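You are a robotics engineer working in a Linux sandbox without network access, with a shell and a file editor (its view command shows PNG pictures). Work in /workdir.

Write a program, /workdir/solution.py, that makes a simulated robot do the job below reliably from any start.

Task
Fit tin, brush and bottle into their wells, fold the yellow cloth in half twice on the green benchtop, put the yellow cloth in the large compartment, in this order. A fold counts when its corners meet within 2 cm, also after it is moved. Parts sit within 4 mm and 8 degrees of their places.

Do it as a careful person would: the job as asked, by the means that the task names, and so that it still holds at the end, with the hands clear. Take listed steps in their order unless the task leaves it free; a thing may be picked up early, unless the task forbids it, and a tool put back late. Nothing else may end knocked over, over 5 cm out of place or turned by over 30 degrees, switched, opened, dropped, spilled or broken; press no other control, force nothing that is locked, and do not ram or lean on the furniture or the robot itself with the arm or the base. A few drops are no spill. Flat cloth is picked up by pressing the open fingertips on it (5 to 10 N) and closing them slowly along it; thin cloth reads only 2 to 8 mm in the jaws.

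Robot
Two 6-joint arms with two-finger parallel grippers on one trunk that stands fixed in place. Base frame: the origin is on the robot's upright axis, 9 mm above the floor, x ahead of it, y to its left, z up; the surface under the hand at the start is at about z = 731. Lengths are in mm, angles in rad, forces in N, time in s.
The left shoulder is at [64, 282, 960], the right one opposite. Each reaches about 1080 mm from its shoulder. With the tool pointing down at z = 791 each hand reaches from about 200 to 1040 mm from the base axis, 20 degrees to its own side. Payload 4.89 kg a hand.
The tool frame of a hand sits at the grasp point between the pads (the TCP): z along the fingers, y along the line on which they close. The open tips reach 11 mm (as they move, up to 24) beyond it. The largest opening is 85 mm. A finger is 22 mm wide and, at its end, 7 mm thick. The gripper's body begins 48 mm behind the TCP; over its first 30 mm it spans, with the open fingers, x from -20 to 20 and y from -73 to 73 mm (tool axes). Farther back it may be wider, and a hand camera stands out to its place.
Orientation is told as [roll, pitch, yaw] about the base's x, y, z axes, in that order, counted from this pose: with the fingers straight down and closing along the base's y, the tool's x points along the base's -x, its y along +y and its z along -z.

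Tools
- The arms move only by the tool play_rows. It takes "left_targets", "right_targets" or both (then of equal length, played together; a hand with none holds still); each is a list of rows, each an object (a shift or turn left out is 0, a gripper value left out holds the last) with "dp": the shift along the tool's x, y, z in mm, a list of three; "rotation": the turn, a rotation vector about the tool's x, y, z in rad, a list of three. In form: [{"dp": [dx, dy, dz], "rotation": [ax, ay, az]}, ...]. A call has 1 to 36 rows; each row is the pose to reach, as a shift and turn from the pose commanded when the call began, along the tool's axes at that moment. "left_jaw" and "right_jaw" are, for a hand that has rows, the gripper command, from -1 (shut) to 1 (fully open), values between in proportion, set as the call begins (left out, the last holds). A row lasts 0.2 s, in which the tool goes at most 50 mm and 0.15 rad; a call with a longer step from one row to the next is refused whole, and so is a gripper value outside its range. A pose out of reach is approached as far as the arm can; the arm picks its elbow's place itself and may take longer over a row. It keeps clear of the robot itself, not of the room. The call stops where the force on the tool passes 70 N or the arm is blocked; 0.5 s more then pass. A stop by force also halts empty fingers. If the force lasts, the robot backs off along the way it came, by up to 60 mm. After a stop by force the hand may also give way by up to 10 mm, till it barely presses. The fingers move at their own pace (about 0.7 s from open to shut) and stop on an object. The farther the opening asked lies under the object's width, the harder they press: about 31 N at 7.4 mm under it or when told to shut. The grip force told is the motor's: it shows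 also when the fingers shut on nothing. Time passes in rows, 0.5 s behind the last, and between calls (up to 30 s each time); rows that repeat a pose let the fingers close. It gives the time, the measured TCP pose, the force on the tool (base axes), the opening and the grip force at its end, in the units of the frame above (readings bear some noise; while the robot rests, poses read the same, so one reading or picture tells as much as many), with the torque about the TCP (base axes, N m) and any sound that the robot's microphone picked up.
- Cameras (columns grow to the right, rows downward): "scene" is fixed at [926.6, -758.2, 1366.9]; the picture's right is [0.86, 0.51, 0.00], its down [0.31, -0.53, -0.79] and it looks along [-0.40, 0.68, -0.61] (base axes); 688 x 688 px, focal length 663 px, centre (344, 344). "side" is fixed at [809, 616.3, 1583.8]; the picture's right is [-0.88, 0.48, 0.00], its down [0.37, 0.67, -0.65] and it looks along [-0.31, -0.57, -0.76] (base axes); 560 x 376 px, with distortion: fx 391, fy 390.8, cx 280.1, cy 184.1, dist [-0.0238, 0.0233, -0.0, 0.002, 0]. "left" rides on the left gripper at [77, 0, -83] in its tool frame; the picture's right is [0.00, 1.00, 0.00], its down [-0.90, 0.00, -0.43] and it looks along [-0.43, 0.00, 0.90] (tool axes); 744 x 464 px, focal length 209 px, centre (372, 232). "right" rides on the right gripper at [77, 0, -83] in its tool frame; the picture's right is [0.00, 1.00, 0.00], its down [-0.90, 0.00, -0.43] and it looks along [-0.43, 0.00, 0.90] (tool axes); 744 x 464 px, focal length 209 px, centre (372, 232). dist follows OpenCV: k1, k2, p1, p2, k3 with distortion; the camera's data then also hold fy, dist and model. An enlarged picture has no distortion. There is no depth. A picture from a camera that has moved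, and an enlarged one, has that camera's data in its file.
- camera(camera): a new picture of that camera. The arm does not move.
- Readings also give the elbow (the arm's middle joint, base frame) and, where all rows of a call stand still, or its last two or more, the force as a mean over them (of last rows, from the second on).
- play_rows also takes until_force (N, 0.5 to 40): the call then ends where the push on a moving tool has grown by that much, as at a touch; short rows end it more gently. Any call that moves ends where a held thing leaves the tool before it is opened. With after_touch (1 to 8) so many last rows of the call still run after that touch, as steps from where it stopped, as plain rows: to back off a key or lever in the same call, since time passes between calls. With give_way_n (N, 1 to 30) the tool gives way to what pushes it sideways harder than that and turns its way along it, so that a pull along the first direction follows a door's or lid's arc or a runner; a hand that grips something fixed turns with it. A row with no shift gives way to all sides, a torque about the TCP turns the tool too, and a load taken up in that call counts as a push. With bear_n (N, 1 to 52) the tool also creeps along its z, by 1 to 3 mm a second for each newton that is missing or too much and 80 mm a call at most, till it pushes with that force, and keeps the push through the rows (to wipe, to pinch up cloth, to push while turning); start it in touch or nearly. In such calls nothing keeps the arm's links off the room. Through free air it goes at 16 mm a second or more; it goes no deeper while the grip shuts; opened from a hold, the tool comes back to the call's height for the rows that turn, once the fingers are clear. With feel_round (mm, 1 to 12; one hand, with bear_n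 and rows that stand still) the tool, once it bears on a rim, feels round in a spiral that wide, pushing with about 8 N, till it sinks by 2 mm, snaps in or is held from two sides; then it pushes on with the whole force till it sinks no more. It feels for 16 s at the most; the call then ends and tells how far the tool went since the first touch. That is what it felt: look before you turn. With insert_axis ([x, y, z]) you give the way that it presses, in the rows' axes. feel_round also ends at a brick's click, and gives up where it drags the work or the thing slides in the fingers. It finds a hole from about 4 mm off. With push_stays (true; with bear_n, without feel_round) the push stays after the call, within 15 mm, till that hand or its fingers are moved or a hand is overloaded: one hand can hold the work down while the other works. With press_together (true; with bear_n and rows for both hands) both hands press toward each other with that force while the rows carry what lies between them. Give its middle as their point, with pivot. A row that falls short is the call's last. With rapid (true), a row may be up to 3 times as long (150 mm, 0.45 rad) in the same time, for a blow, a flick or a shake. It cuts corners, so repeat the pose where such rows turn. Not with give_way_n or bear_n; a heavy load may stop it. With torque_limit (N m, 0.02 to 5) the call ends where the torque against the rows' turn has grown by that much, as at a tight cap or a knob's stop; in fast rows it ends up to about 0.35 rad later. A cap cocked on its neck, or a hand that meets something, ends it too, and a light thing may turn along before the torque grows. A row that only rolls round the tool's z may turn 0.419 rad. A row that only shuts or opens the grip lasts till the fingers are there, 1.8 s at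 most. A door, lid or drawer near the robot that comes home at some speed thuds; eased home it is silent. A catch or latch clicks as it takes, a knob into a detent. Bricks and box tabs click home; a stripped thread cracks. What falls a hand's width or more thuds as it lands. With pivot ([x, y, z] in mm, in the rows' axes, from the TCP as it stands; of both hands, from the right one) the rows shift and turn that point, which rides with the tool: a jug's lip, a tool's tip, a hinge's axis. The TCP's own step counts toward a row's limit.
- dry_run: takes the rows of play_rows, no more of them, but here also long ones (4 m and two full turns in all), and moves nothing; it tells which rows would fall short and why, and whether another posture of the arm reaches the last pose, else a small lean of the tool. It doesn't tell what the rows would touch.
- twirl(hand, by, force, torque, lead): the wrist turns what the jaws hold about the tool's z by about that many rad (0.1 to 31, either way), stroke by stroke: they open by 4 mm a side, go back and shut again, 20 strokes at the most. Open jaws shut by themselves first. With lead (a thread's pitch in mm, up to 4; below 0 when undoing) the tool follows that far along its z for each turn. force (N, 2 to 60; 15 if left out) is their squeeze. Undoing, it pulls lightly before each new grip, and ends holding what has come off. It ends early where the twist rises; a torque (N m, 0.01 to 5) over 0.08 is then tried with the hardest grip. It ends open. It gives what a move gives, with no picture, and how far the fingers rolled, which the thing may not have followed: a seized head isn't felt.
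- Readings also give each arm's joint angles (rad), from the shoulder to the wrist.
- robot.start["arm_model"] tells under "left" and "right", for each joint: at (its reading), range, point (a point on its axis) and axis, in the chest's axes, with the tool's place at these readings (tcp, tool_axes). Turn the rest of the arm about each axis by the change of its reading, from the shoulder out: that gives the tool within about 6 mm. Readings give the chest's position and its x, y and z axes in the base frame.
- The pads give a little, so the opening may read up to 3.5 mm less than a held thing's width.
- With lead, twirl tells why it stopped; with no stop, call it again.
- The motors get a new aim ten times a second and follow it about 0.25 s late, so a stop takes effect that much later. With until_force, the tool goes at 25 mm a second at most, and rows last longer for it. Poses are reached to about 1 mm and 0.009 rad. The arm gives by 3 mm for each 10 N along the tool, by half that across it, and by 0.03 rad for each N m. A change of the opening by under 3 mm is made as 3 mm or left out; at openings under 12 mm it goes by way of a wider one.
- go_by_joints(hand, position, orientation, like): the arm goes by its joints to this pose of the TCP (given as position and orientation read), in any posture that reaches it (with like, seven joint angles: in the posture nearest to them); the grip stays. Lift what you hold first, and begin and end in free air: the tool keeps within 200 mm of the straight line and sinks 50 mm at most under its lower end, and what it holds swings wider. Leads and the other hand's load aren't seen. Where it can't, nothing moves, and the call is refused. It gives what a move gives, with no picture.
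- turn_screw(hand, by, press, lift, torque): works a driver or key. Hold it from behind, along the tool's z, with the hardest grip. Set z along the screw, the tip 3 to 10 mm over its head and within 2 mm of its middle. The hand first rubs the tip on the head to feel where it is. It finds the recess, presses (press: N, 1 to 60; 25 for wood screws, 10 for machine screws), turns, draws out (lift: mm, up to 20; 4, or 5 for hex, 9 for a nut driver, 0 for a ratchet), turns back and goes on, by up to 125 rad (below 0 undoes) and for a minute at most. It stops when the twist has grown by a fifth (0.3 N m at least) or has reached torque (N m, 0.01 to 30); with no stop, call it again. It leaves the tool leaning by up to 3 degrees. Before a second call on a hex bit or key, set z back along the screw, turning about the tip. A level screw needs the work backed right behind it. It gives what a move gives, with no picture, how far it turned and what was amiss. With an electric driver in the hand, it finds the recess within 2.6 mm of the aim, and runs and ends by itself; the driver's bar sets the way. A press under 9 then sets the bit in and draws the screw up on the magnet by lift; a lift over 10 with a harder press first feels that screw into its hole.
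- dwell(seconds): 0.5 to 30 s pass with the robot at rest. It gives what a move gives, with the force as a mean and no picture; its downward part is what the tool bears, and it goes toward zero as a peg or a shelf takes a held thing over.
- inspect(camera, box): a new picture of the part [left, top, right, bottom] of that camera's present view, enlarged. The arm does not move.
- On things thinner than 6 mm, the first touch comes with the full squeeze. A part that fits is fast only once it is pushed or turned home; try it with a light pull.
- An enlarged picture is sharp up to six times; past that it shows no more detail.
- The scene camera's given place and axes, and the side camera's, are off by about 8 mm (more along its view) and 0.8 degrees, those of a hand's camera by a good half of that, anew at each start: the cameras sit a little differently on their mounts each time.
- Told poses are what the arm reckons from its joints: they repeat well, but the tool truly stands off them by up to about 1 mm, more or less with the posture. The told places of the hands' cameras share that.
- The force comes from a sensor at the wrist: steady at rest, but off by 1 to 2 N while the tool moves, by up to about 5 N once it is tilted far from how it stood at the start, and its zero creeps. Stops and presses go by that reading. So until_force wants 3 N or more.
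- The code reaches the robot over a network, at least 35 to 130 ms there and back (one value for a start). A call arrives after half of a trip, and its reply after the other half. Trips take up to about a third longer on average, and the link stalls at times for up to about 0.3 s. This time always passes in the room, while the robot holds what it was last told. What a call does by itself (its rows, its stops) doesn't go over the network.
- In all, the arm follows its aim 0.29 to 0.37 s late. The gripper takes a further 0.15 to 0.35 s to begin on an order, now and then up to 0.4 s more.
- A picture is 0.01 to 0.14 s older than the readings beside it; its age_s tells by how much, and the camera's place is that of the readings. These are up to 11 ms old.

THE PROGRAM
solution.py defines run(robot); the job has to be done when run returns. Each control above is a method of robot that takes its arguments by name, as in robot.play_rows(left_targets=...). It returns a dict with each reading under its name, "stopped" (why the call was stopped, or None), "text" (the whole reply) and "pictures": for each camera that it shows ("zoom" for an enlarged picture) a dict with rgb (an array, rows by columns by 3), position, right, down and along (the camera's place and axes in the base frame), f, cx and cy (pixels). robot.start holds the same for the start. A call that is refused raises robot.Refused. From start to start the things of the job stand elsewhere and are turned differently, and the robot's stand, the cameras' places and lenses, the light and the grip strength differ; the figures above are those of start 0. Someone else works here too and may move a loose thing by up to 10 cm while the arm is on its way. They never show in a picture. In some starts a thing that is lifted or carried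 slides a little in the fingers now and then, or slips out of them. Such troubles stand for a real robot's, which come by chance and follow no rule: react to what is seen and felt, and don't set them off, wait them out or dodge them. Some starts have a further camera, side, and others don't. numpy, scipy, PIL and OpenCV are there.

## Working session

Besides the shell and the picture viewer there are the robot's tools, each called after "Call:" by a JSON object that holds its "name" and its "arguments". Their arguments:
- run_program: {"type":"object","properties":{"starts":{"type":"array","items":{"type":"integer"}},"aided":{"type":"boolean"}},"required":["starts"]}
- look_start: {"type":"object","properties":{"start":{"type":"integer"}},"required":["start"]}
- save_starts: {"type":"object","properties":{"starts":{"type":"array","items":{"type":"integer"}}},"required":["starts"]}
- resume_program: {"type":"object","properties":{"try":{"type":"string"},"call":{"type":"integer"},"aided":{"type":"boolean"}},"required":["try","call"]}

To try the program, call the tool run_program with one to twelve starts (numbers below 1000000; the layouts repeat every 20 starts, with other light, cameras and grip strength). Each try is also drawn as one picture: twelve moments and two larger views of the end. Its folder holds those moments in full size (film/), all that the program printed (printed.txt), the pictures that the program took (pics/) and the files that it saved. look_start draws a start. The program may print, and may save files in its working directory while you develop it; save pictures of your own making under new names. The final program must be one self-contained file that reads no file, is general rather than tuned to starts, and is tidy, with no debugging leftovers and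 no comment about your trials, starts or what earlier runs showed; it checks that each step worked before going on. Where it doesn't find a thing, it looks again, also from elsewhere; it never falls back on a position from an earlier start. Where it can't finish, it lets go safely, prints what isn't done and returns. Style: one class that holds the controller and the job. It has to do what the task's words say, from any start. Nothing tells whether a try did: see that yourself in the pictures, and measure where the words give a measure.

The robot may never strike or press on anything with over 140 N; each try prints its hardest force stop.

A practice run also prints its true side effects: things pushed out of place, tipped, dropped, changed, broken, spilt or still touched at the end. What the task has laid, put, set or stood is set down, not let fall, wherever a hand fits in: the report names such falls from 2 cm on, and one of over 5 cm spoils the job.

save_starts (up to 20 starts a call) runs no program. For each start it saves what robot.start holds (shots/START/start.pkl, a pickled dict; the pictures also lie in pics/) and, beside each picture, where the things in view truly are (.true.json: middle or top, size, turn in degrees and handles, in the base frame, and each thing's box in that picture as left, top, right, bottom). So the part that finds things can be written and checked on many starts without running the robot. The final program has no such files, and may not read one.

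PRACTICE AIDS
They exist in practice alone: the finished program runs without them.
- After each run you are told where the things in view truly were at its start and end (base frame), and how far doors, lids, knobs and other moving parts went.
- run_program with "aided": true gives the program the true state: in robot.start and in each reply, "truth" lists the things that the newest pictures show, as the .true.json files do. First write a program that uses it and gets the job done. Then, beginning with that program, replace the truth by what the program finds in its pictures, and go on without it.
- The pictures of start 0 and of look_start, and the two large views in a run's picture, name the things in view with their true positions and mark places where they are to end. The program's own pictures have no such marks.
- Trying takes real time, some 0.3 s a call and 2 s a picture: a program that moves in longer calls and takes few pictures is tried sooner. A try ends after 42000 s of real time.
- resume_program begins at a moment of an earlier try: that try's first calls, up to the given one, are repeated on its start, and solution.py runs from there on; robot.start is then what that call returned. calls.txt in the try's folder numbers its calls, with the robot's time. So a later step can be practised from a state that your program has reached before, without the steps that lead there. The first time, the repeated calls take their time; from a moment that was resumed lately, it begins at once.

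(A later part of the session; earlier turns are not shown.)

```bash
cd /workdir && sed -n 420,900p solution.py
```

```text
        colours = cv2.remap(image, pixels[..., 0], pixels[..., 1], cv2.INTER_LINEAR, borderValue=(0.01,) * 3)
        return colours, points

    @staticmethod
    def region(polygon, points):
        """The mask of a plan view's cells that lie within a polygon."""
        cells = (polygon - points[0, 0]) / (points[1, 1] - points[0, 0])
        return cv2.fillPoly(np.zeros(points.shape[:2], np.uint8), [np.int32(np.round(cells[:, ::-1]))], 1) > 0

    @staticmethod
    def tints(colours):
        """Masks for the bench's green and for the colours of the things on it."""
        red, green, blue = np.moveaxis(np.log(colours), -1, 0)
        a, b = red - green, blue - green
        hue = np.degrees(np.arctan2(b - 0.12, a - 0.16))
        lit = colours.max(axis=-1) > 0.25
        warm = lit & (a - b > 0.2) & (a > 0.1)
        return dict(bench=(abs(a) < 0.075) & (abs(b) < 0.12) & (green > -0.9), warm=warm,
                    red=warm & (a > 0.45) & (hue > np.where(a > 0.62, -48, -36)), blue=lit & (b - a > 0.33),
                    pale=~warm & (a > 0.08) & (green > -0.3), dark=colours.max(axis=-1) < 0.62,
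                    redness=a, yellowness=-b)

    @staticmethod
    def blobs(mask, points, least):
        """The outlines of a mask's patches of at least `least` square mm, largest first."""
        contours = cv2.findContours(np.uint8(mask), cv2.RETR_EXTERNAL, cv2.CHAIN_APPROX_NONE)[0]
        outlines = [np.float32(points[c[:, 0, 1], c[:, 0, 0]]) for c in contours]
        return sorted((o for o in outlines if cv2.contourArea(o) >= least), key=cv2.contourArea, reverse=True)

    @staticmethod
    def outline(half, middle=(0.0, 0.0), inward=False):
        """Points and normals [x, y, nx, ny] along a circle, or a rectangle if the halves differ."""
        if half[0] == half[1]:
            normals = np.array([heading(a) for a in np.linspace(0, 2 * np.pi, 40, endpoint=False)])
            points = normals * half[0]
        else:
            corners = rectangle(half)
            sides = np.roll(corners, -1, axis=0) - corners
            shares = np.linspace(0.2, 0.8, 14) if min(half) < 30 else np.linspace(0.05, 0.95, 24)
            points = (corners[:, None] + sides[:, None] * shares[:, None]).reshape(-1, 2)
            normals = np.repeat(unit(turned(sides, -np.pi / 2)), len(shares), axis=0)
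        return np.hstack([points + middle, -normals if inward else normals])

    def find_edges(self, view, image, outline, place, z, span):
        """The pixels where `image` falls most steeply along the normals of a placed outline."""
        points, normals = placed(outline[:, :2], place), turned(outline[:, 2:], place[2])
        steps = np.linspace(-span, span, 61)
        pixels = self.project(view, points[:, None] + steps[:, None] * normals[:, None], np.reshape(z, (-1, 1)))
        profile = ndimage.map_coordinates(image, [pixels[..., 1], pixels[..., 0]], order=1, mode="nearest")
        fall = -ndimage.gaussian_filter1d(profile, 2.0, axis=1, order=1, mode="nearest")
        near_peak = abs(np.arange(len(steps)) - fall.argmax(axis=1)[:, None]) <= 9
        weight = np.maximum(fall - 0.6 * fall.max(axis=1, keepdims=True), 0) * near_peak + 1e-9
        offsets = weight @ steps / weight.sum(axis=1)
        return self.project(view, points + offsets[:, None] * normals, z)

    def edge_errors(self, view, edges, outline, place, z):
        gaps = self.on_plane(view, edges, z) - placed(outline[:, :2], place)
        return (gaps * turned(outline[:, 2:], place[2])).sum(axis=1)

    def fit_outline(self, view, image, outline, place, z, spans):
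        """Fits a level outline to a picture's edges. Gives its place, the height that its size
        speaks for, the edges, and the share of them that lie on it."""
        guess = vec(*place, z)
        for span in spans:
            edges = self.find_edges(view, image, outline, guess[:3], guess[3], span)
            start = guess

            def errors(x):
                return np.append(self.edge_errors(view, edges, outline, x[:3], x[3]), 0.01 * (x - start))

            guess = least_squares(errors, start, loss="cauchy", f_scale=span / 6, x_scale=[1, 1, 0.02, 3]).x
        return guess[:3], guess[3], edges, np.mean(abs(errors(guess)[:-4]) < 0.6)

    # ---------------------------------------------------- bench and box

    def survey(self):
        """Finds the bench, its height and the box, and calibrates both hand cameras on the box."""
        lookouts = {hand: pose((500, SIDE[hand] * 260), self.bench_z + 330, 0.0, (0.15, 0)) for hand in HANDS}
        self.move(lookouts, jaws={hand: OPEN for hand in HANDS}, rest=1)
        views = [self.look(hand) for hand in HANDS]
        self.map_bench(views)
        self.feel_bench(views)
        self.map_bench(views)
        self.box = self.search("the box", self.spot_box, views, "right")
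        self.travel("right", self.vantage("right", self.box[:2], 330), OPEN, rest=1)
        self.find_box()
        for hand in ("right", "left"):
            if not any(self.calibrate(hand) for _ in range(3)):
                raise RuntimeError(f"the {hand} camera could not be calibrated")
        self.map_bench([self.calibrated(view) for view in views])
        self.take_stock()

    def bare_bench(self, views):
        plans = [self.plan_view(view, (750, 0), (550, 1000), self.bench_z, 4.0) for view in views]
        bare = np.any([self.tints(colours)["bench"] for colours, _ in plans], axis=0)
        return ndimage.binary_opening(bare, iterations=2), plans[0][1]

    def map_bench(self, views):
        bare, points = self.bare_bench(views)
        patches = self.blobs(ndimage.binary_erosion(bare, iterations=2), points, least=130000)
        if not patches:
            raise RuntimeError("the green benchtop was not found")
        self.bench = cv2.convexHull(patches[0])[:, 0]

    def feel_bench(self, views):
        """Finds the bench's height by touching it in its widest bare area."""
        bare, points = self.bare_bench(views)
        room = ndimage.distance_transform_edt(bare) * (norm(points - self.arm_base("right")) < 820)
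        spot = points[np.unravel_index(room.argmax(), room.shape)]
        self.travel("right", pose(spot, self.bench_z + 100, self.arm_bearing("right", spot)), opening=0)
        if not self.touch_down("right", self.bench_z - 20, step=5):
            raise RuntimeError("the benchtop was not felt")
        self.bench_z = self.where("right")[2] - tip_length(self.opening("right"))
        self.rise("right", 130)

    def search(self, name, spot, views=(), first="left"):
        """What `spot` finds in the given views or, failing that, in new ones from all over the bench."""
        for view in views:
            found = spot(view)
            if found is not None:
                return found
        for x, y, yaw in ((400, 250, 0), (650, 200, 0), (480, 480, 0), (700, 0, 1.2), (700, 400, -1.2)):
            for hand in (first, OTHER[first]):
                self.travel(hand, self.vantage(hand, vec(x, SIDE[hand] * y), 400, yaw), OPEN, rest=1)
                found = spot(self.look(hand))
                if found is not None:
                    return found
        raise RuntimeError(f"{name} was not found")

    def spot_box(self, view):
        """The rough place of the insert: a pale warm rectangle with the dark compartment beside it."""
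        z = self.bench_z + INSERT_HEIGHT
        colours, points = self.plan_view(view, *BENCH_AREA, z, 2.0)
        tints = self.tints(colours)
        for patch in self.blobs(tints["warm"] & ~tints["dark"] & self.region(self.bench, points), points, least=7000):
            middle, short, long = extent(patch)
            if not (62 < norm(short) < 105 and 175 < norm(long) < 240):
                continue
            for angle in (bearing(short), bearing(-short)):
                place = vec(*middle, angle)
                floor = self.tints(self.plan_view(view, placed((-120, 0), place), 40, z, 4.0)[0])
                behind_fingers = self.project(view, placed((-120, 0), place), z)[1] > 1.2 * view["centre"][1]
                if floor["dark"].mean() > 0.6 and floor["bench"].mean() < 0.2 and not behind_fingers:
                    return place
        return None

    def find_box(self):
        self.box = self.search("the box", self.spot_box, [self.look("right")], "right")

    def insert_outline(self):
        wells = [self.outline(part["well_half"], (0, part["well"]), inward=True)
                 for name, part in PARTS.items() if name not in self.seated]
        return np.vstack([self.outline(INSERT_HALF)] + wells)

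    def look_at_insert(self, hand):
        return self.look(hand, self.insert_top(25), self.bench_z + INSERT_HEIGHT)

    def fit_insert(self, view, rough):
        image, z = view["image"][..., 0], self.bench_z + INSERT_HEIGHT
        starts = [self.fit_outline(view, image, self.insert_outline(), place, z, (7,))[:2]
                  for place in (rough, self.spot_box(view)) if place is not None]
        starts.append(self.fit_outline(view, image, self.outline(INSERT_HALF), rough, z, (14, 6))[:2])
        return max((self.fit_outline(view, image, self.insert_outline(), *start, (3, 2)) for start in starts),
                   key=lambda fit: fit[3])

    def calibrate(self, hand):
        """Finds how the camera sits on the hand from views of the insert with the wrist turned."""
        views = []
        for twist, height in ((-1.5, 290), (0.0, 330), (1.5, 290), (0.0, 190)):
            yaw = self.arm_bearing(hand, self.box) + twist
            near = hand == "right"
            self.travel(hand, self.vantage(hand, self.box[:2], height + (0 if near else 70), yaw,
                                           spare=25 if near else 70), OPEN, rest=2)
            views.append(self.look_at_insert(hand))
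        z, outline = self.bench_z + INSERT_HEIGHT, self.insert_outline()
        start = guess = np.append(np.zeros(6), self.box)
        box_trust = vec(0.01, 0.01, 1.0) if hand == "right" else vec(3.0, 3.0, 300.0)
        trust = np.concatenate([[0.6] * 3, [300.0] * 3, box_trust])
        for _ in range(2):
            edges = [self.fit_insert(self.calibrated(view), guess[6:])[2] for view in views]

            def errors(x):
                return np.concatenate([self.edge_errors(self.remounted(dict(view, **view["told"]), x[:6]),
                                                        found, outline, x[6:], z)
                                       for view, found in zip(views, edges)])

            def weighed(x):
                misses = errors(x)
                return np.append(misses / np.sqrt(np.hypot(1, misses / 0.4)), trust * (x - start) * 0.3)

            guess = least_squares(weighed, guess, x_scale=[1, 1, 1, 0.005, 0.005, 0.005, 1, 1, 0.01]).x
            self.mount[hand] = guess[:6]
        if np.median(abs(errors(guess)).reshape(len(views), -1), axis=1).max() > 0.8:
            self.mount[hand] = np.zeros(6)
            if hand == "right":
                self.find_box()
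            else:
                self.measure_box()
            return False
        if hand == "right":
            self.box = guess[6:]
        return True

    def measure_box(self):
        """Measures the box afresh from above its insert."""
        for _ in range(4):
            yaw = self.easy_yaw("right", self.box, self.box[2])
            self.travel("right", self.vantage("right", self.box[:2], 240, yaw), OPEN, rest=2)
            view = self.look_at_insert("right")
            place, z, _, share = self.fit_insert(view, self.box)
            if share > 0.5 and abs(z - self.bench_z - INSERT_HEIGHT) < 4:
                self.box = place
                return
            self.find_box()
        raise RuntimeError("the box could not be measured")


    # ------------------------------------------------------- finding the parts

    def box_outline(self, margin=0.0):
        return placed(rectangle(np.add(BOX_HALF, margin)) + BOX_MIDDLE, self.box)

    def insert_top(self, margin=0.0):
        return placed(rectangle(np.add(INSERT_HALF, margin)), self.box)

    def well(self, name):
        return vec(*placed((0, PARTS[name]["well"]), self.box), self.box[2] + np.pi / 2)

    def ground(self, xy):
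        """The height of the insert, the compartment's floor or the bench, whichever lies at xy."""
        if depth_inside(self.insert_top(3), xy) > 0:
            return INSERT_HEIGHT
        return FLOOR_HEIGHT if depth_inside(self.box_outline(), xy) > 0 else 0.0

    def cloth_patches(self, colours, points, share):
        """The outlines of the large patches on the bench that are at least `share` as yellow as the yellowest."""
        tints = self.tints(colours)
        warm = tints["warm"] & ~tints["red"] & self.region(self.bench, points) & ~self.region(self.insert_top(2), points)
        levels = np.sort(tints["yellowness"][warm & ~tints["dark"]])[::-1]
        count = int(5000 / (points[1, 0, 0] - points[0, 0, 0]) ** 2)
        if len(levels) <= count:
            return []
        yellow = warm & (tints["yellowness"] > share * max(levels[count], 0.42))
        return self.blobs(ndimage.binary_opening(yellow), points, least=5000)

    def shows_lid(self, colours, points):
        return bool(self.blobs(self.tints(colours)["red"] & self.region(self.bench, points), points, least=500))

    def part_mask(self, name, colours, points):
        """The cells of a part's colour. The tin has a red lid and a pale bottom; the brush's wood is
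        warm like cloth and insert, but redder."""
        tints = self.tints(colours)
        if name == "tin":
            return tints["red" if self.shows_lid(colours, points) else "pale"]
        if name == "bottle":
            return tints["blue"]
        wood = tints["warm"] & (tints["redness"] < 0.66) & (norm(points - self.places["tin"][:2]) > 30)
        insert = self.region(self.insert_top(8), points)
        wood &= ~insert | (tints["redness"] > np.percentile(np.append(tints["redness"][wood & insert], 1), 40) + 0.06)
        for patch in self.cloth_patches(colours, points, 0.72):
            wood &= ~ndimage.binary_dilation(self.region(patch, points), iterations=2)
        return wood

    def spot_part(self, name, view, near=None):
        """The rough place of a part in a view, by its colour and shape. It has to show clearly, and the
        more so beside the cloth, unless it is looked for `near` the place where it should be."""
        part, cell = PARTS[name], 2.0
        middle, half, foot, best = (*BENCH_AREA, 0, 0.58) if near is None else (near[:2], 150, self.ground(near), 0.3)
        colours, points = self.plan_view(view, middle, half, self.bench_z + foot + part["outline_z"], cell)
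        mask, on_bench = self.part_mask(name, colours, points), self.region(self.bench, points)
        if near is None and name == "brush":
            tints = self.tints(colours)
            patches = ndimage.label(tints["warm"] & on_bench)[0]
            stands_free = np.bincount(patches.ravel())[patches] * cell ** 2 < 7000
            mask = mask * np.where(stands_free, 1.0, 0.8 * (tints["redness"] > 0.9 * tints["yellowness"]))
        allowed = ndimage.binary_erosion(on_bench, iterations=10)
        allowed &= ~self.tints(self.plan_view(view, middle, half, self.bench_z + foot, cell)[0])["bench"]
        offsets, found = np.dstack(np.mgrid[-28:29, -28:29]) * cell, None
        for angle in np.arange(0, np.pi, np.pi / 18) if name == "brush" else (0.0,):
            beyond = (abs(turned(offsets, -angle)) - part["half"]).max(axis=-1) if name == "brush" \
                else norm(offsets) - part["half"][0]
            inner, ring = beyond < -1, (beyond > 3) & (beyond < 12)
            score = cv2.filter2D(np.float32(mask), -1, inner / inner.sum() - 0.9 * ring / ring.sum()) * allowed
            if score.max() > best:
                best, found = score.max(), vec(*points[np.unravel_index(score.argmax(), score.shape)], angle)
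        return found

    def search_part(self, name, views=()):
        self.places[name] = self.search("the " + name, lambda view: self.spot_part(name, view), views)

    def take_stock(self):
        """Notes from above where the loose parts and the crumpled cloth lie."""
        self.travel("left", self.vantage("left", vec(450, 130), 450, 0.0), OPEN, rest=1)
        views = [self.look("left")]
        self.heap = self.search("the cloth", self.spot_cloth, views)[::4]
        for name in PARTS:
            self.search_part(name, views)

    def obstacles(self, but):
        """Points [x, y, height] along the rims of everything on the bench but one part."""
        rims = [(resampled(self.box_outline(), 8), INSERT_HEIGHT), (resampled(self.insert_top(), 8), INSERT_HEIGHT),
                (self.heap, HEAP_HEIGHT)]
        for name, part in PARTS.items():
            shape = self.outline((max(part["half"][0], part["width"] / 2), part["width"] / 2))[:, :2]
            if name in self.seated:
                rims.append((placed(shape, self.well(name)), INSERT_HEIGHT - WELL_DEPTH + part["height"]))
            elif name != but:
                rims.append((placed(shape, self.places[name]), part["height"]))
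        return np.vstack([np.column_stack([points, np.full(len(points), height)]) for points, height in rims])

    def finger_room(self, name, xy, yaw):
        """The least gap between the open hand, about to take a part, and the things around it."""
        things = self.obstacles(name)
        over_tips = things[:, 2] - self.ground(xy) - PARTS[name]["tips"]
        hand_half = np.column_stack([np.full(len(things), 14.0),
                                     PARTS[name]["width"] / 2 + np.interp(over_tips, [15, 60], [18, 42])])
        beyond = abs(turned(things[:, :2] - xy, -yaw)) - hand_half
        return beyond.max(axis=1)[over_tips > -3].min(initial=35.0)

    def grasp_yaw(self, hand, name, place):
        if name == "brush":
            return self.easy_yaw(hand, place, place[2])
        straight = self.arm_bearing(hand, place)
        return straight + max(np.arange(-1.5, 1.6, 0.15),
                              key=lambda twist: self.finger_room(name, place[:2], straight + twist) - 3 * abs(twist))

    def look_at_part(self, hand, name, place):
        return self.look(hand, rectangle((65, 65)) + place[:2], self.bench_z + self.ground(place) + PARTS[name]["outline_z"])

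    def locate(self, name):
        """Brings the camera of a hand that can take a part straight over it. Gives that hand."""
        for attempt in range(9):
            rough = self.places[name]
            hand = "right" if self.spare_reach("right", pose(rough, self.bench_z + 135)) > 25 else self.handier(rough)
            self.travel(hand, self.vantage(hand, rough[:2], 215 + self.ground(rough), self.grasp_yaw(hand, name, rough), 5),
                        OPEN, rest=2)
            self.places[name] = self.spot_part(name, self.look(hand), rough)
            if self.places[name] is not None and norm((self.places[name] - rough)[:2]) < 12:
                return hand
            if self.places[name] is None or attempt % 3 == 2:
                self.search_part(name)
        raise RuntimeError(f"the {name} could not be located")

    def fit_part(self, name, view, rough, foot):
        """The exact place of a part that stands upright at the height `foot`, or None if it does not."""
        part, image = PARTS[name], view["image"]
        shade = image[..., 2] - image[..., 0] if name == "bottle" else image[..., 0] - image[..., 1]
        expected = self.bench_z + foot + part["outline_z"]
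        place, z, _, share = self.fit_outline(view, shade, self.outline(part["half"]), rough, expected, (8, 4, 2))
        return place if share > 0.82 and abs(z - expected) < 5 else None

    def lying_place(self, name, view, rough):
        """For a part that has fallen over, where to grip it and the direction of its foot; else None."""
        colours, points = self.plan_view(view, rough[:2], 60, self.bench_z + self.ground(rough) + 22, 1.0)
        if name == "tin":
            return None if self.shows_lid(colours, points) else vec(*rough[:2], self.grasp_yaw(view["hand"], name, rough))
        patches = self.blobs(self.part_mask(name, colours, points), points, least=120)
        if name == "bottle" and len(patches) > 1:
            label, cap = (extent(patch)[0] for patch in patches[:2])
            return vec(*(label + 0.25 * (cap - label)), bearing(label - cap))
        if name == "brush" and self.ground(rough) == 0:
            across = heading(rough[2] + np.pi / 2)
            along, aside = np.moveaxis(turned(points - rough[:2], -rough[2]), -1, 0)
            brown = self.tints(colours)["warm"] & (colours.max(axis=-1) < 0.7)
            bristles = aside[brown & (abs(along) < 25) & (abs(aside) < 28)]
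            if len(bristles) > 350:
                return vec(*rough[:2], bearing(np.copysign(1, bristles.mean()) * across))
        return None

    # ------------------------------------------------------- fitting the parts

    def holds(self, hand):
        return self.asked[hand] == 0 and self.opening(hand) > 15

    def holds_squarely(self, hand, name):
        return self.holds(hand) and abs(self.opening(hand) + 1 - PARTS[name]["width"]) < 3.5

    def take(self, hand, name, view, grasp, shape):
        """Grips a part at the place `grasp`, unless a last look shows that it no longer lies as it did in
        `view`. Tells whether it is held."""
        ground, width = self.bench_z + self.ground(grasp), shape["width"]
        opening = min(width + 16, OPEN)
        over = pose(grasp, ground + shape["height"] + 14 + tip_length(opening), grasp[2])
        self.move({hand: [at_height(over, self.where(hand)[2]), at_height(over, over[2] + 20)]}, jaws={hand: opening})
        self.settle(hand, over)
        was, now = (self.plan_view(seen, grasp[:2], 45, ground + shape["outline_z"], 1.0) for seen in (view, self.look(hand)))
        if self.tints(now[0])["bench"][self.part_mask(name, *was)].mean() > 0.3:
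            return False
        if not self.touch_down(hand, ground + shape["tips"] + tip_length(width), force=6):
            self.grip({hand: 0}, rows=6)
        if not self.holds(hand) and shape["height"] < 40:
            self.nudge(hand, name, grasp)
        return self.holds(hand)

    def nudge(self, hand, name, place):
        """Presses on a low part that could not be gripped and draws it away from what is in the fingers' way."""
        things = self.obstacles(name)[:, :2]
        way = max(map(heading, np.arange(0, 2 * np.pi, 0.4)), key=lambda d: norm(things - place[:2] - 8 * d).min())
        self.rise(hand, 100, step=20)
        self.grip({hand: 0})
        self.touch_down(hand, self.bench_z + 40)
        self.move({hand: self.where(hand) + pose(35 * way, 0)}, step=5, bear_n=4)
        self.rise(hand, 130)

    def let_go(self, hand):
        self.grip({hand: min(self.opening(hand) + 11, OPEN)})
        self.move({hand: drawn_back(self.where(hand), 60)}, step=20)

    def clear_height(self, name, start, end):
        """How high a carried part's foot has to be on the way from start to end."""
        things = self.obstacles(name)
        share = np.clip((things[:, :2] - start) @ (end - start) / max(norm(end - start) ** 2, 1), 0, 1)
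        distance = norm(things[:, :2] - start - share[:, None] * (end - start))
        below = np.interp(distance, [60, 61, 110, 111], [0, 45, 70, 500])
        return max((things[:, 2] - below).max(), 0) + CARRYING_HEIGHT

    def lowest_way(self, hand, name, goal):
        """The poses that carry a part to over `goal` as near the bench as the things on it allow."""
        start = self.where(hand)
        routes = [[start, goal]]
        for share in (0.0, 0.3, 0.6, 0.85, 1.0):
            for aside in (-180, -110, 110, 180):
                via = start + (goal - start) * share
                via[:2] += aside * turned(unit((goal - start)[:2]), np.pi / 2)
                if depth_inside(self.bench, via) > 70 and self.spare_reach(hand, via) > 30:
                    routes.append([start, via, goal])

        def lifted(route):
            stops = np.vstack([route[0]] + [np.linspace(a, b, int(norm((b - a)[:2]) / 30) + 2)[1:]
                                            for a, b in zip(route, route[1:])])
            legs = [self.clear_height(name, a[:2], b[:2]) for a, b in zip(stops, stops[1:])]
            stops[:, 2] = goal[2] + np.maximum(legs[:1] + legs, legs + legs[-1:])
            return stops

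        return min(map(lifted, routes), key=lambda way: np.sum((way[:, 2] - goal[2] + 10) ** 2))

    def carry(self, hand, name, goal):
        """Carries a part to over `goal`, a pose at which its foot would stand on the bench. Before it is
        raised over anything, the hand feels whether it has slid down. Tells whether it got there."""
        way = self.lowest_way(hand, name, goal)
        low = way[:, 2] < goal[2] + CARRYING_HEIGHT + 1
        for i, leg in enumerate(np.split(way, np.flatnonzero(low[:-1] & ~low[1:]) + 1)):
            if i and self.touch_down(hand, goal[2] + 5):
                return False
            if not (self.move({hand: leg}, step=30, until_force=8) and self.holds(hand)):
                return False
        return True

    def bare_spot(self, name, near, hands, room):
        """The spot nearest to `near` that these hands reach and that has `room` around it."""
        things = self.obstacles(name)[:, :2]

        def merit(xy):
            reach = min(self.spare_reach(hand, pose(xy, self.bench_z + 135)) for hand in hands)
            free = min(norm(things - xy).min(), depth_inside(self.bench, xy), -depth_inside(self.box_outline(), xy))
            return min(reach, free, room) - 0.02 * norm(xy - near[:2])

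        return max((vec(x, y) for x in range(360, 900, 25) for y in range(-600, 400, 25)), key=merit)

    def set_aside(self, hand, name, standing):
        """Sets a held part on a bare spot that the right hand reaches. At the height `standing` of the
        hand, its foot is about level with the bench."""
        here = self.where(hand)
        spot = self.bare_spot(name, here, {hand, "right"}, 110)
        yaw = self.easy_yaw(hand, spot, self.arm_bearing("right", spot)) if name == "brush" else here[3]
        self.carry(hand, name, pose(spot, standing, yaw))
        if self.holds(hand):
            self.touch_down(hand, standing - 25)

    def stand_up(self, hand, name, view, lying):
        """Takes a fallen part to a bare spot and turns it upright there."""
        shape, straight = FALLEN[name], self.arm_bearing(hand, lying)
        grasp = vec(*lying[:2], straight + np.clip(wrap(lying[2] - straight), -2.9, 2.9))
        if not self.take(hand, name, view, grasp, shape):
            return
        spot, to_pads = self.bare_spot(name, lying, [hand], 160), tip_length(shape["width"]) - 9

        def leaning(height, lean):
            return drawn_back(pose(spot, self.bench_z + height, yaw, lean * heading(yaw)), to_pads)

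        for yaw in self.arm_bearing(hand, spot) + SIDE[hand] * vec(2.2, 2.7, -2.8, -2.4, 1.7):
```

```bash
cd /workdir && sed -n 900,1230p solution.py
```

```text
        for yaw in self.arm_bearing(hand, spot) + SIDE[hand] * vec(2.2, 2.7, -2.8, -2.4, 1.7):
            turn = [leaning(40, 0.5), leaning(52, 0.5 - np.pi / 2)]
            down = leaning(12, 0.45 - np.pi / 2)
            if self.can_move({hand: [leaning(60, 0)] + turn + [down, drawn_back(down, 70), leaning(130, 0)]}):
                break
        arrived = self.carry(hand, name, leaning(15, 0))
        for _ in range(shape["turns"] if arrived else 0):
            self.touch_down(hand, self.bench_z + 15)
            height = drawn_back(self.where(hand), -to_pads)[2] - self.bench_z
            self.grip({hand: min(shape["width"] + 8, OPEN)})
            self.move({hand: leaning(height + 2, 0.5)}, until_force=15)
            self.grip({hand: 0})
            self.move({hand: turn}, until_force=15)
        if self.holds(hand):
            self.touch_down(hand, self.bench_z + 15)
        self.places[name] = vec(*self.fingertips(hand)[:2], yaw)
        self.let_go(hand)

    def lower_into_well(self, name, standing):
        """Brings the part in the right hand to its well and lowers it in; failing that, sets it down again."""
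        well = self.well(name)
        goal = pose(well, standing, self.easy_yaw("right", well, well[2]))
        on_rim = standing + INSERT_HEIGHT
        if self.carry("right", name, goal):
            self.settle("right", at_height(goal, on_rim + 12))
            self.touch_down("right", on_rim - WELL_DEPTH - 4, step=2.5)
            if self.where("right")[2] > on_rim - 3 and self.holds_squarely("right", name):
                self.grip({"right": 0}, bear_n=8, feel_round=4)
            if self.where("right")[2] > on_rim - 3 and self.holds_squarely("right", name):
                self.set_aside("right", name, self.where("right")[2] - INSERT_HEIGHT + 5)
        elif self.holds("right"):
            self.touch_down("right", standing - 4)

    def sits_in_well(self, name):
        well, foot = self.well(name), INSERT_HEIGHT - WELL_DEPTH
        yaw = self.easy_yaw("right", well, well[2])
        self.travel("right", self.vantage("right", well[:2], 215 + foot, yaw), OPEN, rest=2)
        place = self.fit_part(name, self.look_at_part("right", name, well), well, foot)
        return place is not None and norm((place - well)[:2]) < 2.5

    def fit_into_well(self, name):
        part = PARTS[name]
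        for _ in range(12):
            self.measure_box()
            if norm((self.places[name] - self.well(name))[:2]) < 25 and self.sits_in_well(name):
                self.seated.append(name)
                return
            hand = self.locate(name)
            rough = self.places[name]
            view, foot = self.look_at_part(hand, name, rough), self.ground(rough)
            exact = self.fit_part(name, view, rough, foot)
            lying = self.lying_place(name, view, rough) if exact is None or name == "tin" else None
            place, askew = rough if exact is None else exact, exact is None and foot > 0
            if lying is not None:
                self.stand_up(hand, name, view, lying)
            elif self.take(hand, name, view, vec(*place[:2], self.grasp_yaw(hand, name, place)),
                           dict(part, tips=5.0) if askew else part):
                standing = self.where(hand)[2] - foot
                if hand == "right" and not askew and self.holds_squarely(hand, name):
                    self.lower_into_well(name, standing)
                else:
                    self.set_aside(hand, name, standing + askew * WELL_DEPTH)
                self.places[name] = self.where(hand)[[0, 1, 3]]
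                self.let_go(hand)
        raise RuntimeError(f"the {name} would not go into its well")
    # ------------------------------------------------------ spreading the cloth

    def choose_stage(self):
        """The place for the spread cloth: on the bench, clear of the box and in reach of both hands."""
        angle, half = wrap(bearing(extent(self.bench)[2]) - np.pi / 2, np.pi), CLOTH_SIDE / 2

        def merit(stage):
            square = placed(rectangle((half, half)), stage)
            on_bench = min(depth_inside(self.bench, corner) for corner in square)
            off_box = -max(depth_inside(square, point) for point in resampled(self.box_outline(), 20))
            reach = min(self.spare_reach(hand, self.tip_pose(placed((ahead, SIDE[hand] * 130), stage), 0, 0, lean))
                        for hand in HANDS for ahead, lean in ((half, (0, 0)), (-half, LAYING_LEAN * heading(angle))))
            reach = min(reach, self.spare_reach("left", self.tip_pose(placed((half - RIDGE_INSET, 0), stage), 0, 0)))
            return 3 * min(on_bench - 30, 0) + min(2 * (off_box - 100), 0.1 * (100 - off_box)) + min(reach, 60)

        places = [vec(*turned((x, y), angle), angle) for x in range(400, 760, 10) for y in range(-200, 300, 20)]
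        self.stage = max(places, key=merit)

    def stage_corners(self):
        return placed(rectangle((CLOTH_SIDE / 2, CLOTH_SIDE / 2)), self.stage)

    def spot_cloth(self, view, area=BENCH_AREA, cell=2.0, share=0.5):
        """The cloth's outline in a view."""
        patches = self.cloth_patches(*self.plan_view(view, *area, self.bench_z + 3, cell), share)
        if not patches:
            return None
        return resampled(ndimage.gaussian_filter1d(resampled(patches[0], 1.0), 1.5, axis=0, mode="wrap"), 2.0)

    def see_cloth(self, expected):
        """The cloth's outline from above, and that view; `expected` holds points around which it should lie."""
        for _ in range(6):
            middle, short, long = extent(expected)
            hand = "left" if self.has_cloth("right") else self.handier(middle)
            period = np.pi if norm(long) > norm(short) + 60 else np.pi / 2
            self.travel(hand, self.vantage(hand, middle, np.clip(norm(short) + 170, 330, 500),
                                           self.easy_yaw(hand, middle, bearing(short), period)), OPEN, rest=2)
            view = self.look(hand)
            expected = outline = self.spot_cloth(view)
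            if outline is None:
                expected = self.search("the cloth", self.spot_cloth)
                continue
            pixels = self.project(view, outline, self.bench_z) / view["centre"]
            if pixels.min() > 0.03 and pixels[:, 0].max() < 1.97 and pixels[:, 1].max() < 1.02:
                view = self.look(hand, outline + 30 * unit(outline - outline.mean(axis=0)), self.bench_z)
                sharper = self.spot_cloth(view, area_around(outline, 25), 1.0, share=0.2)
                return outline if sharper is None else sharper, view
        raise RuntimeError("the cloth could not be seen whole")

    @staticmethod
    def bends(outline, reach):
        """How far the outline turns left at each point, and its outward direction, over `reach` points."""
        ahead, behind = unit(np.roll(outline, -reach, axis=0) - outline), unit(outline - np.roll(outline, reach, axis=0))
        return wrap(bearing(ahead.T) - bearing(behind.T)), unit(turned(ahead + behind, -np.pi / 2))

    def cloth_tips(self, outline):
        """The outline's points that could be corners: index and how much each looks like a true one."""
        fine, middle, wide = (self.bends(outline, reach)[0] for reach in (5, 12, 22))
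        sharpness = fine + middle
        peaks = (sharpness == ndimage.maximum_filter1d(sharpness, 25, mode="wrap")) & (middle > 0.6)
        likeness = -abs(middle - 1.6) - 0.6 * abs(wide - 1.6) - 1.5 * np.maximum(1.3 - fine, 0)
        return [(index, likeness[index]) for index in np.flatnonzero(peaks)]

    def hold_pairs(self, outline, stalled):
        """Pairs of outline points to lift the cloth by, those first that look like the ends of one hem.
        If the last pair has left the work `stalled`, it comes late."""
        tips, pairs, count = self.cloth_tips(outline), [], len(outline)
        notches = np.maximum(-self.bends(outline, 6)[0] - 0.15, 0) / 6
        for first, first_likeness in tips:
            for second, second_likeness in tips:
                between = np.arange(first, first + (second - first) % count) % count
                length = 2.0 * len(between)
                hem = np.interp(length - CLOTH_SIDE, [-150, -40, -8, 15, 70], [-1.5, -0.6, 0, 0, -1.5])
                hem = max(hem - notches[between].sum(), -2)
                repeated = all(norm(outline[[first, second]] - spot).min() < 60 for spot in self.let_go_at)
                if 140 < norm(outline[first] - outline[second]) < CLOTH_SIDE + 40:
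                    pairs.append((first_likeness + second_likeness + hem - repeated * (3 if stalled else 0.7), first, second))
        return [list(pair[1:]) for pair in sorted(pairs, reverse=True)]

    def wall_distance(self, xy):
        """How far a point is from the box's walls and its insert."""
        return min(abs(depth_inside(self.box_outline(), xy)), -depth_inside(self.insert_top(), xy))

    def pinch_pose(self, hand, point, outward, inset, away_from=None):
        """The pose whose jaws close across the cloth's rim at a point, or None if the hand cannot work there."""
        xy, across = point - inset * outward, turned(outward, np.pi / 2)
        yaw = self.easy_yaw(hand, xy, bearing(across))
        if away_from is not None and norm(away_from - xy) < 230 and heading(yaw) @ unit(away_from - xy) < -0.2:
            yaw = self.easy_yaw(hand, xy, yaw + np.pi, 2 * np.pi)
        q = self.reaching(hand, xy, 0, yaw, across=across)
        clear = self.wall_distance(xy) > 45 and depth_inside(self.bench, xy) > 15
        return q if clear and self.spare_reach(hand, q) > 10 and abs(q[3] - yaw) < 0.01 else None

    def approaches(self, grips):
        near = all(norm((self.where(hand) - q)[:3]) < 60 for hand, q in grips.items())
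        return {hand: ([] if near else self.way_to(hand, drawn_back(q, 100))) + [drawn_back(q, 35)]
                for hand, q in grips.items()}

    def press_on(self, grips, gap, force):
        """Sets the fingertips down at these poses and presses them on the cloth."""
        self.withdraw(*(hand for hand in HANDS if hand not in grips))
        self.move(self.approaches(grips), jaws=dict.fromkeys(grips, gap))
        self.move({hand: drawn_back(q, 6) for hand, q in grips.items()}, step=5, until_force=5)
        self.grip(dict.fromkeys(grips, gap), rows=6, bear_n=force)

    def pinch(self, grips, gap, force=7):
        """Presses the open fingertips on the cloth and shuts them. Gives the hands that hold it."""
        self.press_on(grips, gap, force)
        if force > 7:
            self.grip(dict.fromkeys(grips, 20), bear_n=force)
            self.grip(dict.fromkeys(grips, 20), rows=6, bear_n=5)
        if not self.grip(dict.fromkeys(grips, 0), rows=7, bear_n=min(force, 7)):
            self.grip(dict.fromkeys(grips, 0), bear_n=min(force, 7))
        return [hand for hand in grips if self.has_cloth(hand)]

    def has_cloth(self, hand, thinnest=1.0):
        return self.asked[hand] == 0 and thinnest < self.opening(hand) < 30

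    def way_off(self, hand):
        """Poses that draw the fingers back and up, straightening the hand where that eases the arm."""
        q = drawn_back(self.where(hand), 50)
        ways = [[pose(q, q[2], q[3], share * q[4:]), pose(q, max(q[2], self.bench_z + 130), q[3], share ** 4 * q[4:])]
                for share in (1.0, 0.8)]
        return max(ways, key=lambda way: min(self.spare_reach(hand, way[-1]), 60))

    def draw_off(self, hands):
        self.move({hand: self.way_off(hand) for hand in hands}, step=17)

    def release(self, hands):
        """Opens the jaws a little and draws the fingers off the cloth."""
        self.grip(dict.fromkeys(hands, 24))
        self.draw_off(hands)

    def trail(self, hand, start, end, height):
        """Draws the cloth in one hand from over start down to end, and lets go."""
        yaw = self.where(hand)[3]
        self.move({hand: [self.reaching(hand, self.fingertips(hand)[:2], height, yaw),
                          self.reaching(hand, start, height, yaw), self.reaching(hand, end, 14, yaw)]}, step=25)
        self.release([hand])

    def give_up_hold(self):
        """Lets go with both hands. Cloth that still hangs from a hand is trailed over the stage."""
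        holding = [hand for hand in HANDS if self.has_cloth(hand) and self.fingertips(hand)[2] > 50][:1]
        self.release([hand for hand in HANDS if hand not in holding])
        for hand in holding:
            self.withdraw(OTHER[hand])
            self.trail(hand, placed((0, -SIDE[hand] * 160), self.stage), placed((0, SIDE[hand] * 200), self.stage), 380)

    def lay_out(self):
        """Lifts the cloth by two corners, draws it taut, and lays it on the stage. Tells whether it was laid."""
        splay = np.pi / 4
        half, start = CLOTH_SIDE / 2, {hand: self.fingertips(hand)[:2] for hand in HANDS}
        swing = wrap(self.stage[2] + np.pi / 2 - bearing(start["left"] - start["right"]))
        yaws = {hand: self.where(hand)[3] + swing for hand in HANDS}

        def holding(hand, width, ahead, height, laid=0.0, last_lean=0.0):
            yaw = yaws[hand] + wrap(self.stage[2] + np.pi / 2 - yaws[hand], np.pi) - SIDE[hand] * laid * splay
            lean = (1 - laid) * vec(0, -SIDE[hand] * splay) + laid * last_lean * heading(-SIDE[hand] * splay)
            return self.reaching(hand, placed((ahead, SIDE[hand] * width / 2), self.stage), height, yaw,
                                 turned(lean, self.stage[2]))

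        slack = max(norm(start["left"] - start["right"]) - 10, 150)
        far = half + next((more for more in range(90, 20, -10)
                           if all(norm(holding(hand, slack, half + more, 335)[4:]) < 1.22 for hand in HANDS)), 20)
        if self.move({hand: [self.reaching(hand, start[hand], 130, self.where(hand)[3]),
                             holding(hand, slack, far, 335)] for hand in HANDS}, step=25, rest=2):
            self.move({hand: holding(hand, CLOTH_SIDE + 50, far, 335) for hand in HANDS}, step=5, until_force=3)
        taut = norm(self.fingertips("left") - self.fingertips("right"))
        if taut > CLOTH_SIDE + 40 or not all(map(self.has_cloth, HANDS)):
            return False
        stops = [(far + share * (25 - half - far), height, laid) for share, height, laid in SPREADING_WAY]
        for lean in LAYING_LEAN * vec(1, 0.85, 0.7, 0.45, 0):
            paths = {hand: [holding(hand, taut - 8, *stop, lean) for stop in stops] for hand in HANDS}
            if self.can_move({hand: path + [drawn_back(path[-1], 50)] for hand, path in paths.items()}):
                break
        if not self.move(paths, step=25):
            return False
        self.let_go_at = [self.fingertips(hand)[:2] for hand in HANDS]
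        self.release(HANDS)
        return True

    def lift_and_lay(self, points, outwards):
        """Takes the cloth at two points of its rim and lays it out. Tells whether the hands got there."""
        self.withdraw(*HANDS)
        for order in (1, -1):
            leftward = heading(self.stage[2] + np.pi / 2)
            chosen = dict(zip(HANDS, np.argsort(-points @ leftward)[::order]))
            grips = {hand: self.pinch_pose(hand, points[i], outwards[i], 14, points[1 - i]) for hand, i in chosen.items()}
            if (unit(points[chosen["left"]] - points[chosen["right"]]) @ leftward > -0.35
                    and all(q is not None for q in grips.values()) and self.can_move(self.approaches(grips))):
                break
        else:
            return False
        self.let_go_at = points
        if len(self.pinch(grips, 44)) < 2 or not self.lay_out():
            self.give_up_hold()
        return True

    def loosen(self, outline, stalled):
        """One attempt at opening up the crumpled cloth. Gives points around which it lies afterwards."""
        outward, pairs = self.bends(outline, 14)[1], self.hold_pairs(outline, stalled)
        for pair in pairs[:1] if norm(outline.mean(axis=0) - self.stage[:2]) > 140 else pairs[:6]:
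            if self.lift_and_lay(outline[pair], outward[pair]):
                return self.stage_corners()
        return self.fetch(outline, pairs[0] if pairs else range(0, len(outline), 10))

    def fetch(self, outline, choices):
        """Drags the cloth onto the stage by the chosen point that leads the way."""
        outward, middle = self.bends(outline, 14)[1], outline.mean(axis=0)
        way = unit(self.stage[:2] - middle)
        for index in sorted(choices, key=lambda i: -outline[i] @ way) + list(np.argsort(-outline @ way)[::8]):
            for hand in sorted(HANDS, key=lambda h: norm(self.arm_base(h) - outline[index])):
                grip = self.pinch_pose(hand, outline[index], outward[index], 14)
                if grip is not None:
                    end = self.stage[:2] + 130 * way
                    if self.pinch({hand: grip}, 44):
                        self.trail(hand, end - 30 * way, end, 25)
                        return outline + 0.6 * (end - outline[index])
                    self.release([hand])
                    return outline
        raise RuntimeError("the cloth lies out of reach")

    def cloth_corners(self, outline, turn=0.0):
        """The corners (near right, far right, far left, near left, on a stage turned by `turn`) of the
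        quadrilateral whose sides fit the outline, and how far the outline strays from it at the most."""
        corners = np.float64(cv2.boxPoints(cv2.minAreaRect(contour(outline))))
        corners = corners[np.argsort(wrap(bearing((corners - corners.mean(axis=0)).T) - self.stage[2] - turn))]
        for _ in range(2):
            normals, offsets = [], []
            for start, end in zip(corners, np.roll(corners, -1, axis=0)):
                along, across = turned(outline - start, -bearing(end - start)).T
                on_side = (abs(along / norm(end - start) - 0.5) < 0.42) & (abs(across) < 45)
                if on_side.sum() < 10:
                    return corners, np.inf
                dx, dy, x, y = cv2.fitLine(contour(outline[on_side]), cv2.DIST_HUBER, 0, 0.01, 0.01)[:, 0]
                normals.append((-dy, dx))
                offsets.append(dx * y - dy * x)
            corners = np.array([np.linalg.lstsq([normals[i - 1], normals[i]], [offsets[i - 1], offsets[i]], rcond=None)[0]
                                for i in range(4)])
        strays = [abs(depth_inside(corners, point)) for point in outline]
        return corners, max(strays + [abs(depth_inside(outline, corner)) for corner in corners])

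    def iron(self, strokes):
        """Flattens curled hems. A stroke is a start and a direction: one fingertip pins the cloth at
        the start while the opening jaws push the other along."""
        grips = {}
        for hand, (start, outward) in strokes.items():
            across = turned(outward, np.pi / 2)
            grips[hand] = self.reaching(hand, start, 0, self.easy_yaw(hand, start, bearing(across)), 0.03 * outward, across)
        if len(grips) > 1 and not self.can_move(self.approaches(grips)):
            for hand in grips:
                self.iron({hand: strokes[hand]})
            return
        self.press_on(grips, 0, force=10)
        for opening in range(10, 71, 10):
            sink = min(tip_length(opening) - tip_length(opening - 10), 0)
            self.move({hand: self.where(hand) + pose(5 * outward, sink) for hand, (_, outward) in strokes.items()},
                      jaws=dict.fromkeys(grips, opening), rest=1, bear_n=10)
        self.move({hand: [self.where(hand) + pose(-2 * outward, 8), self.where(hand) + pose(-12 * outward, 26)]
                   for hand, (_, outward) in strokes.items()}, step=8, jaws=dict.fromkeys(grips, 52), rest=1)
        self.release(grips)

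    def on_stage(self, corners):
        return (norm(corners - self.stage_corners()).max() < 85
                and all(self.wall_distance(corner) > 45 and depth_inside(self.bench, corner) > 0 for corner in corners))

    def curl(self, hand, corner, outward):
```

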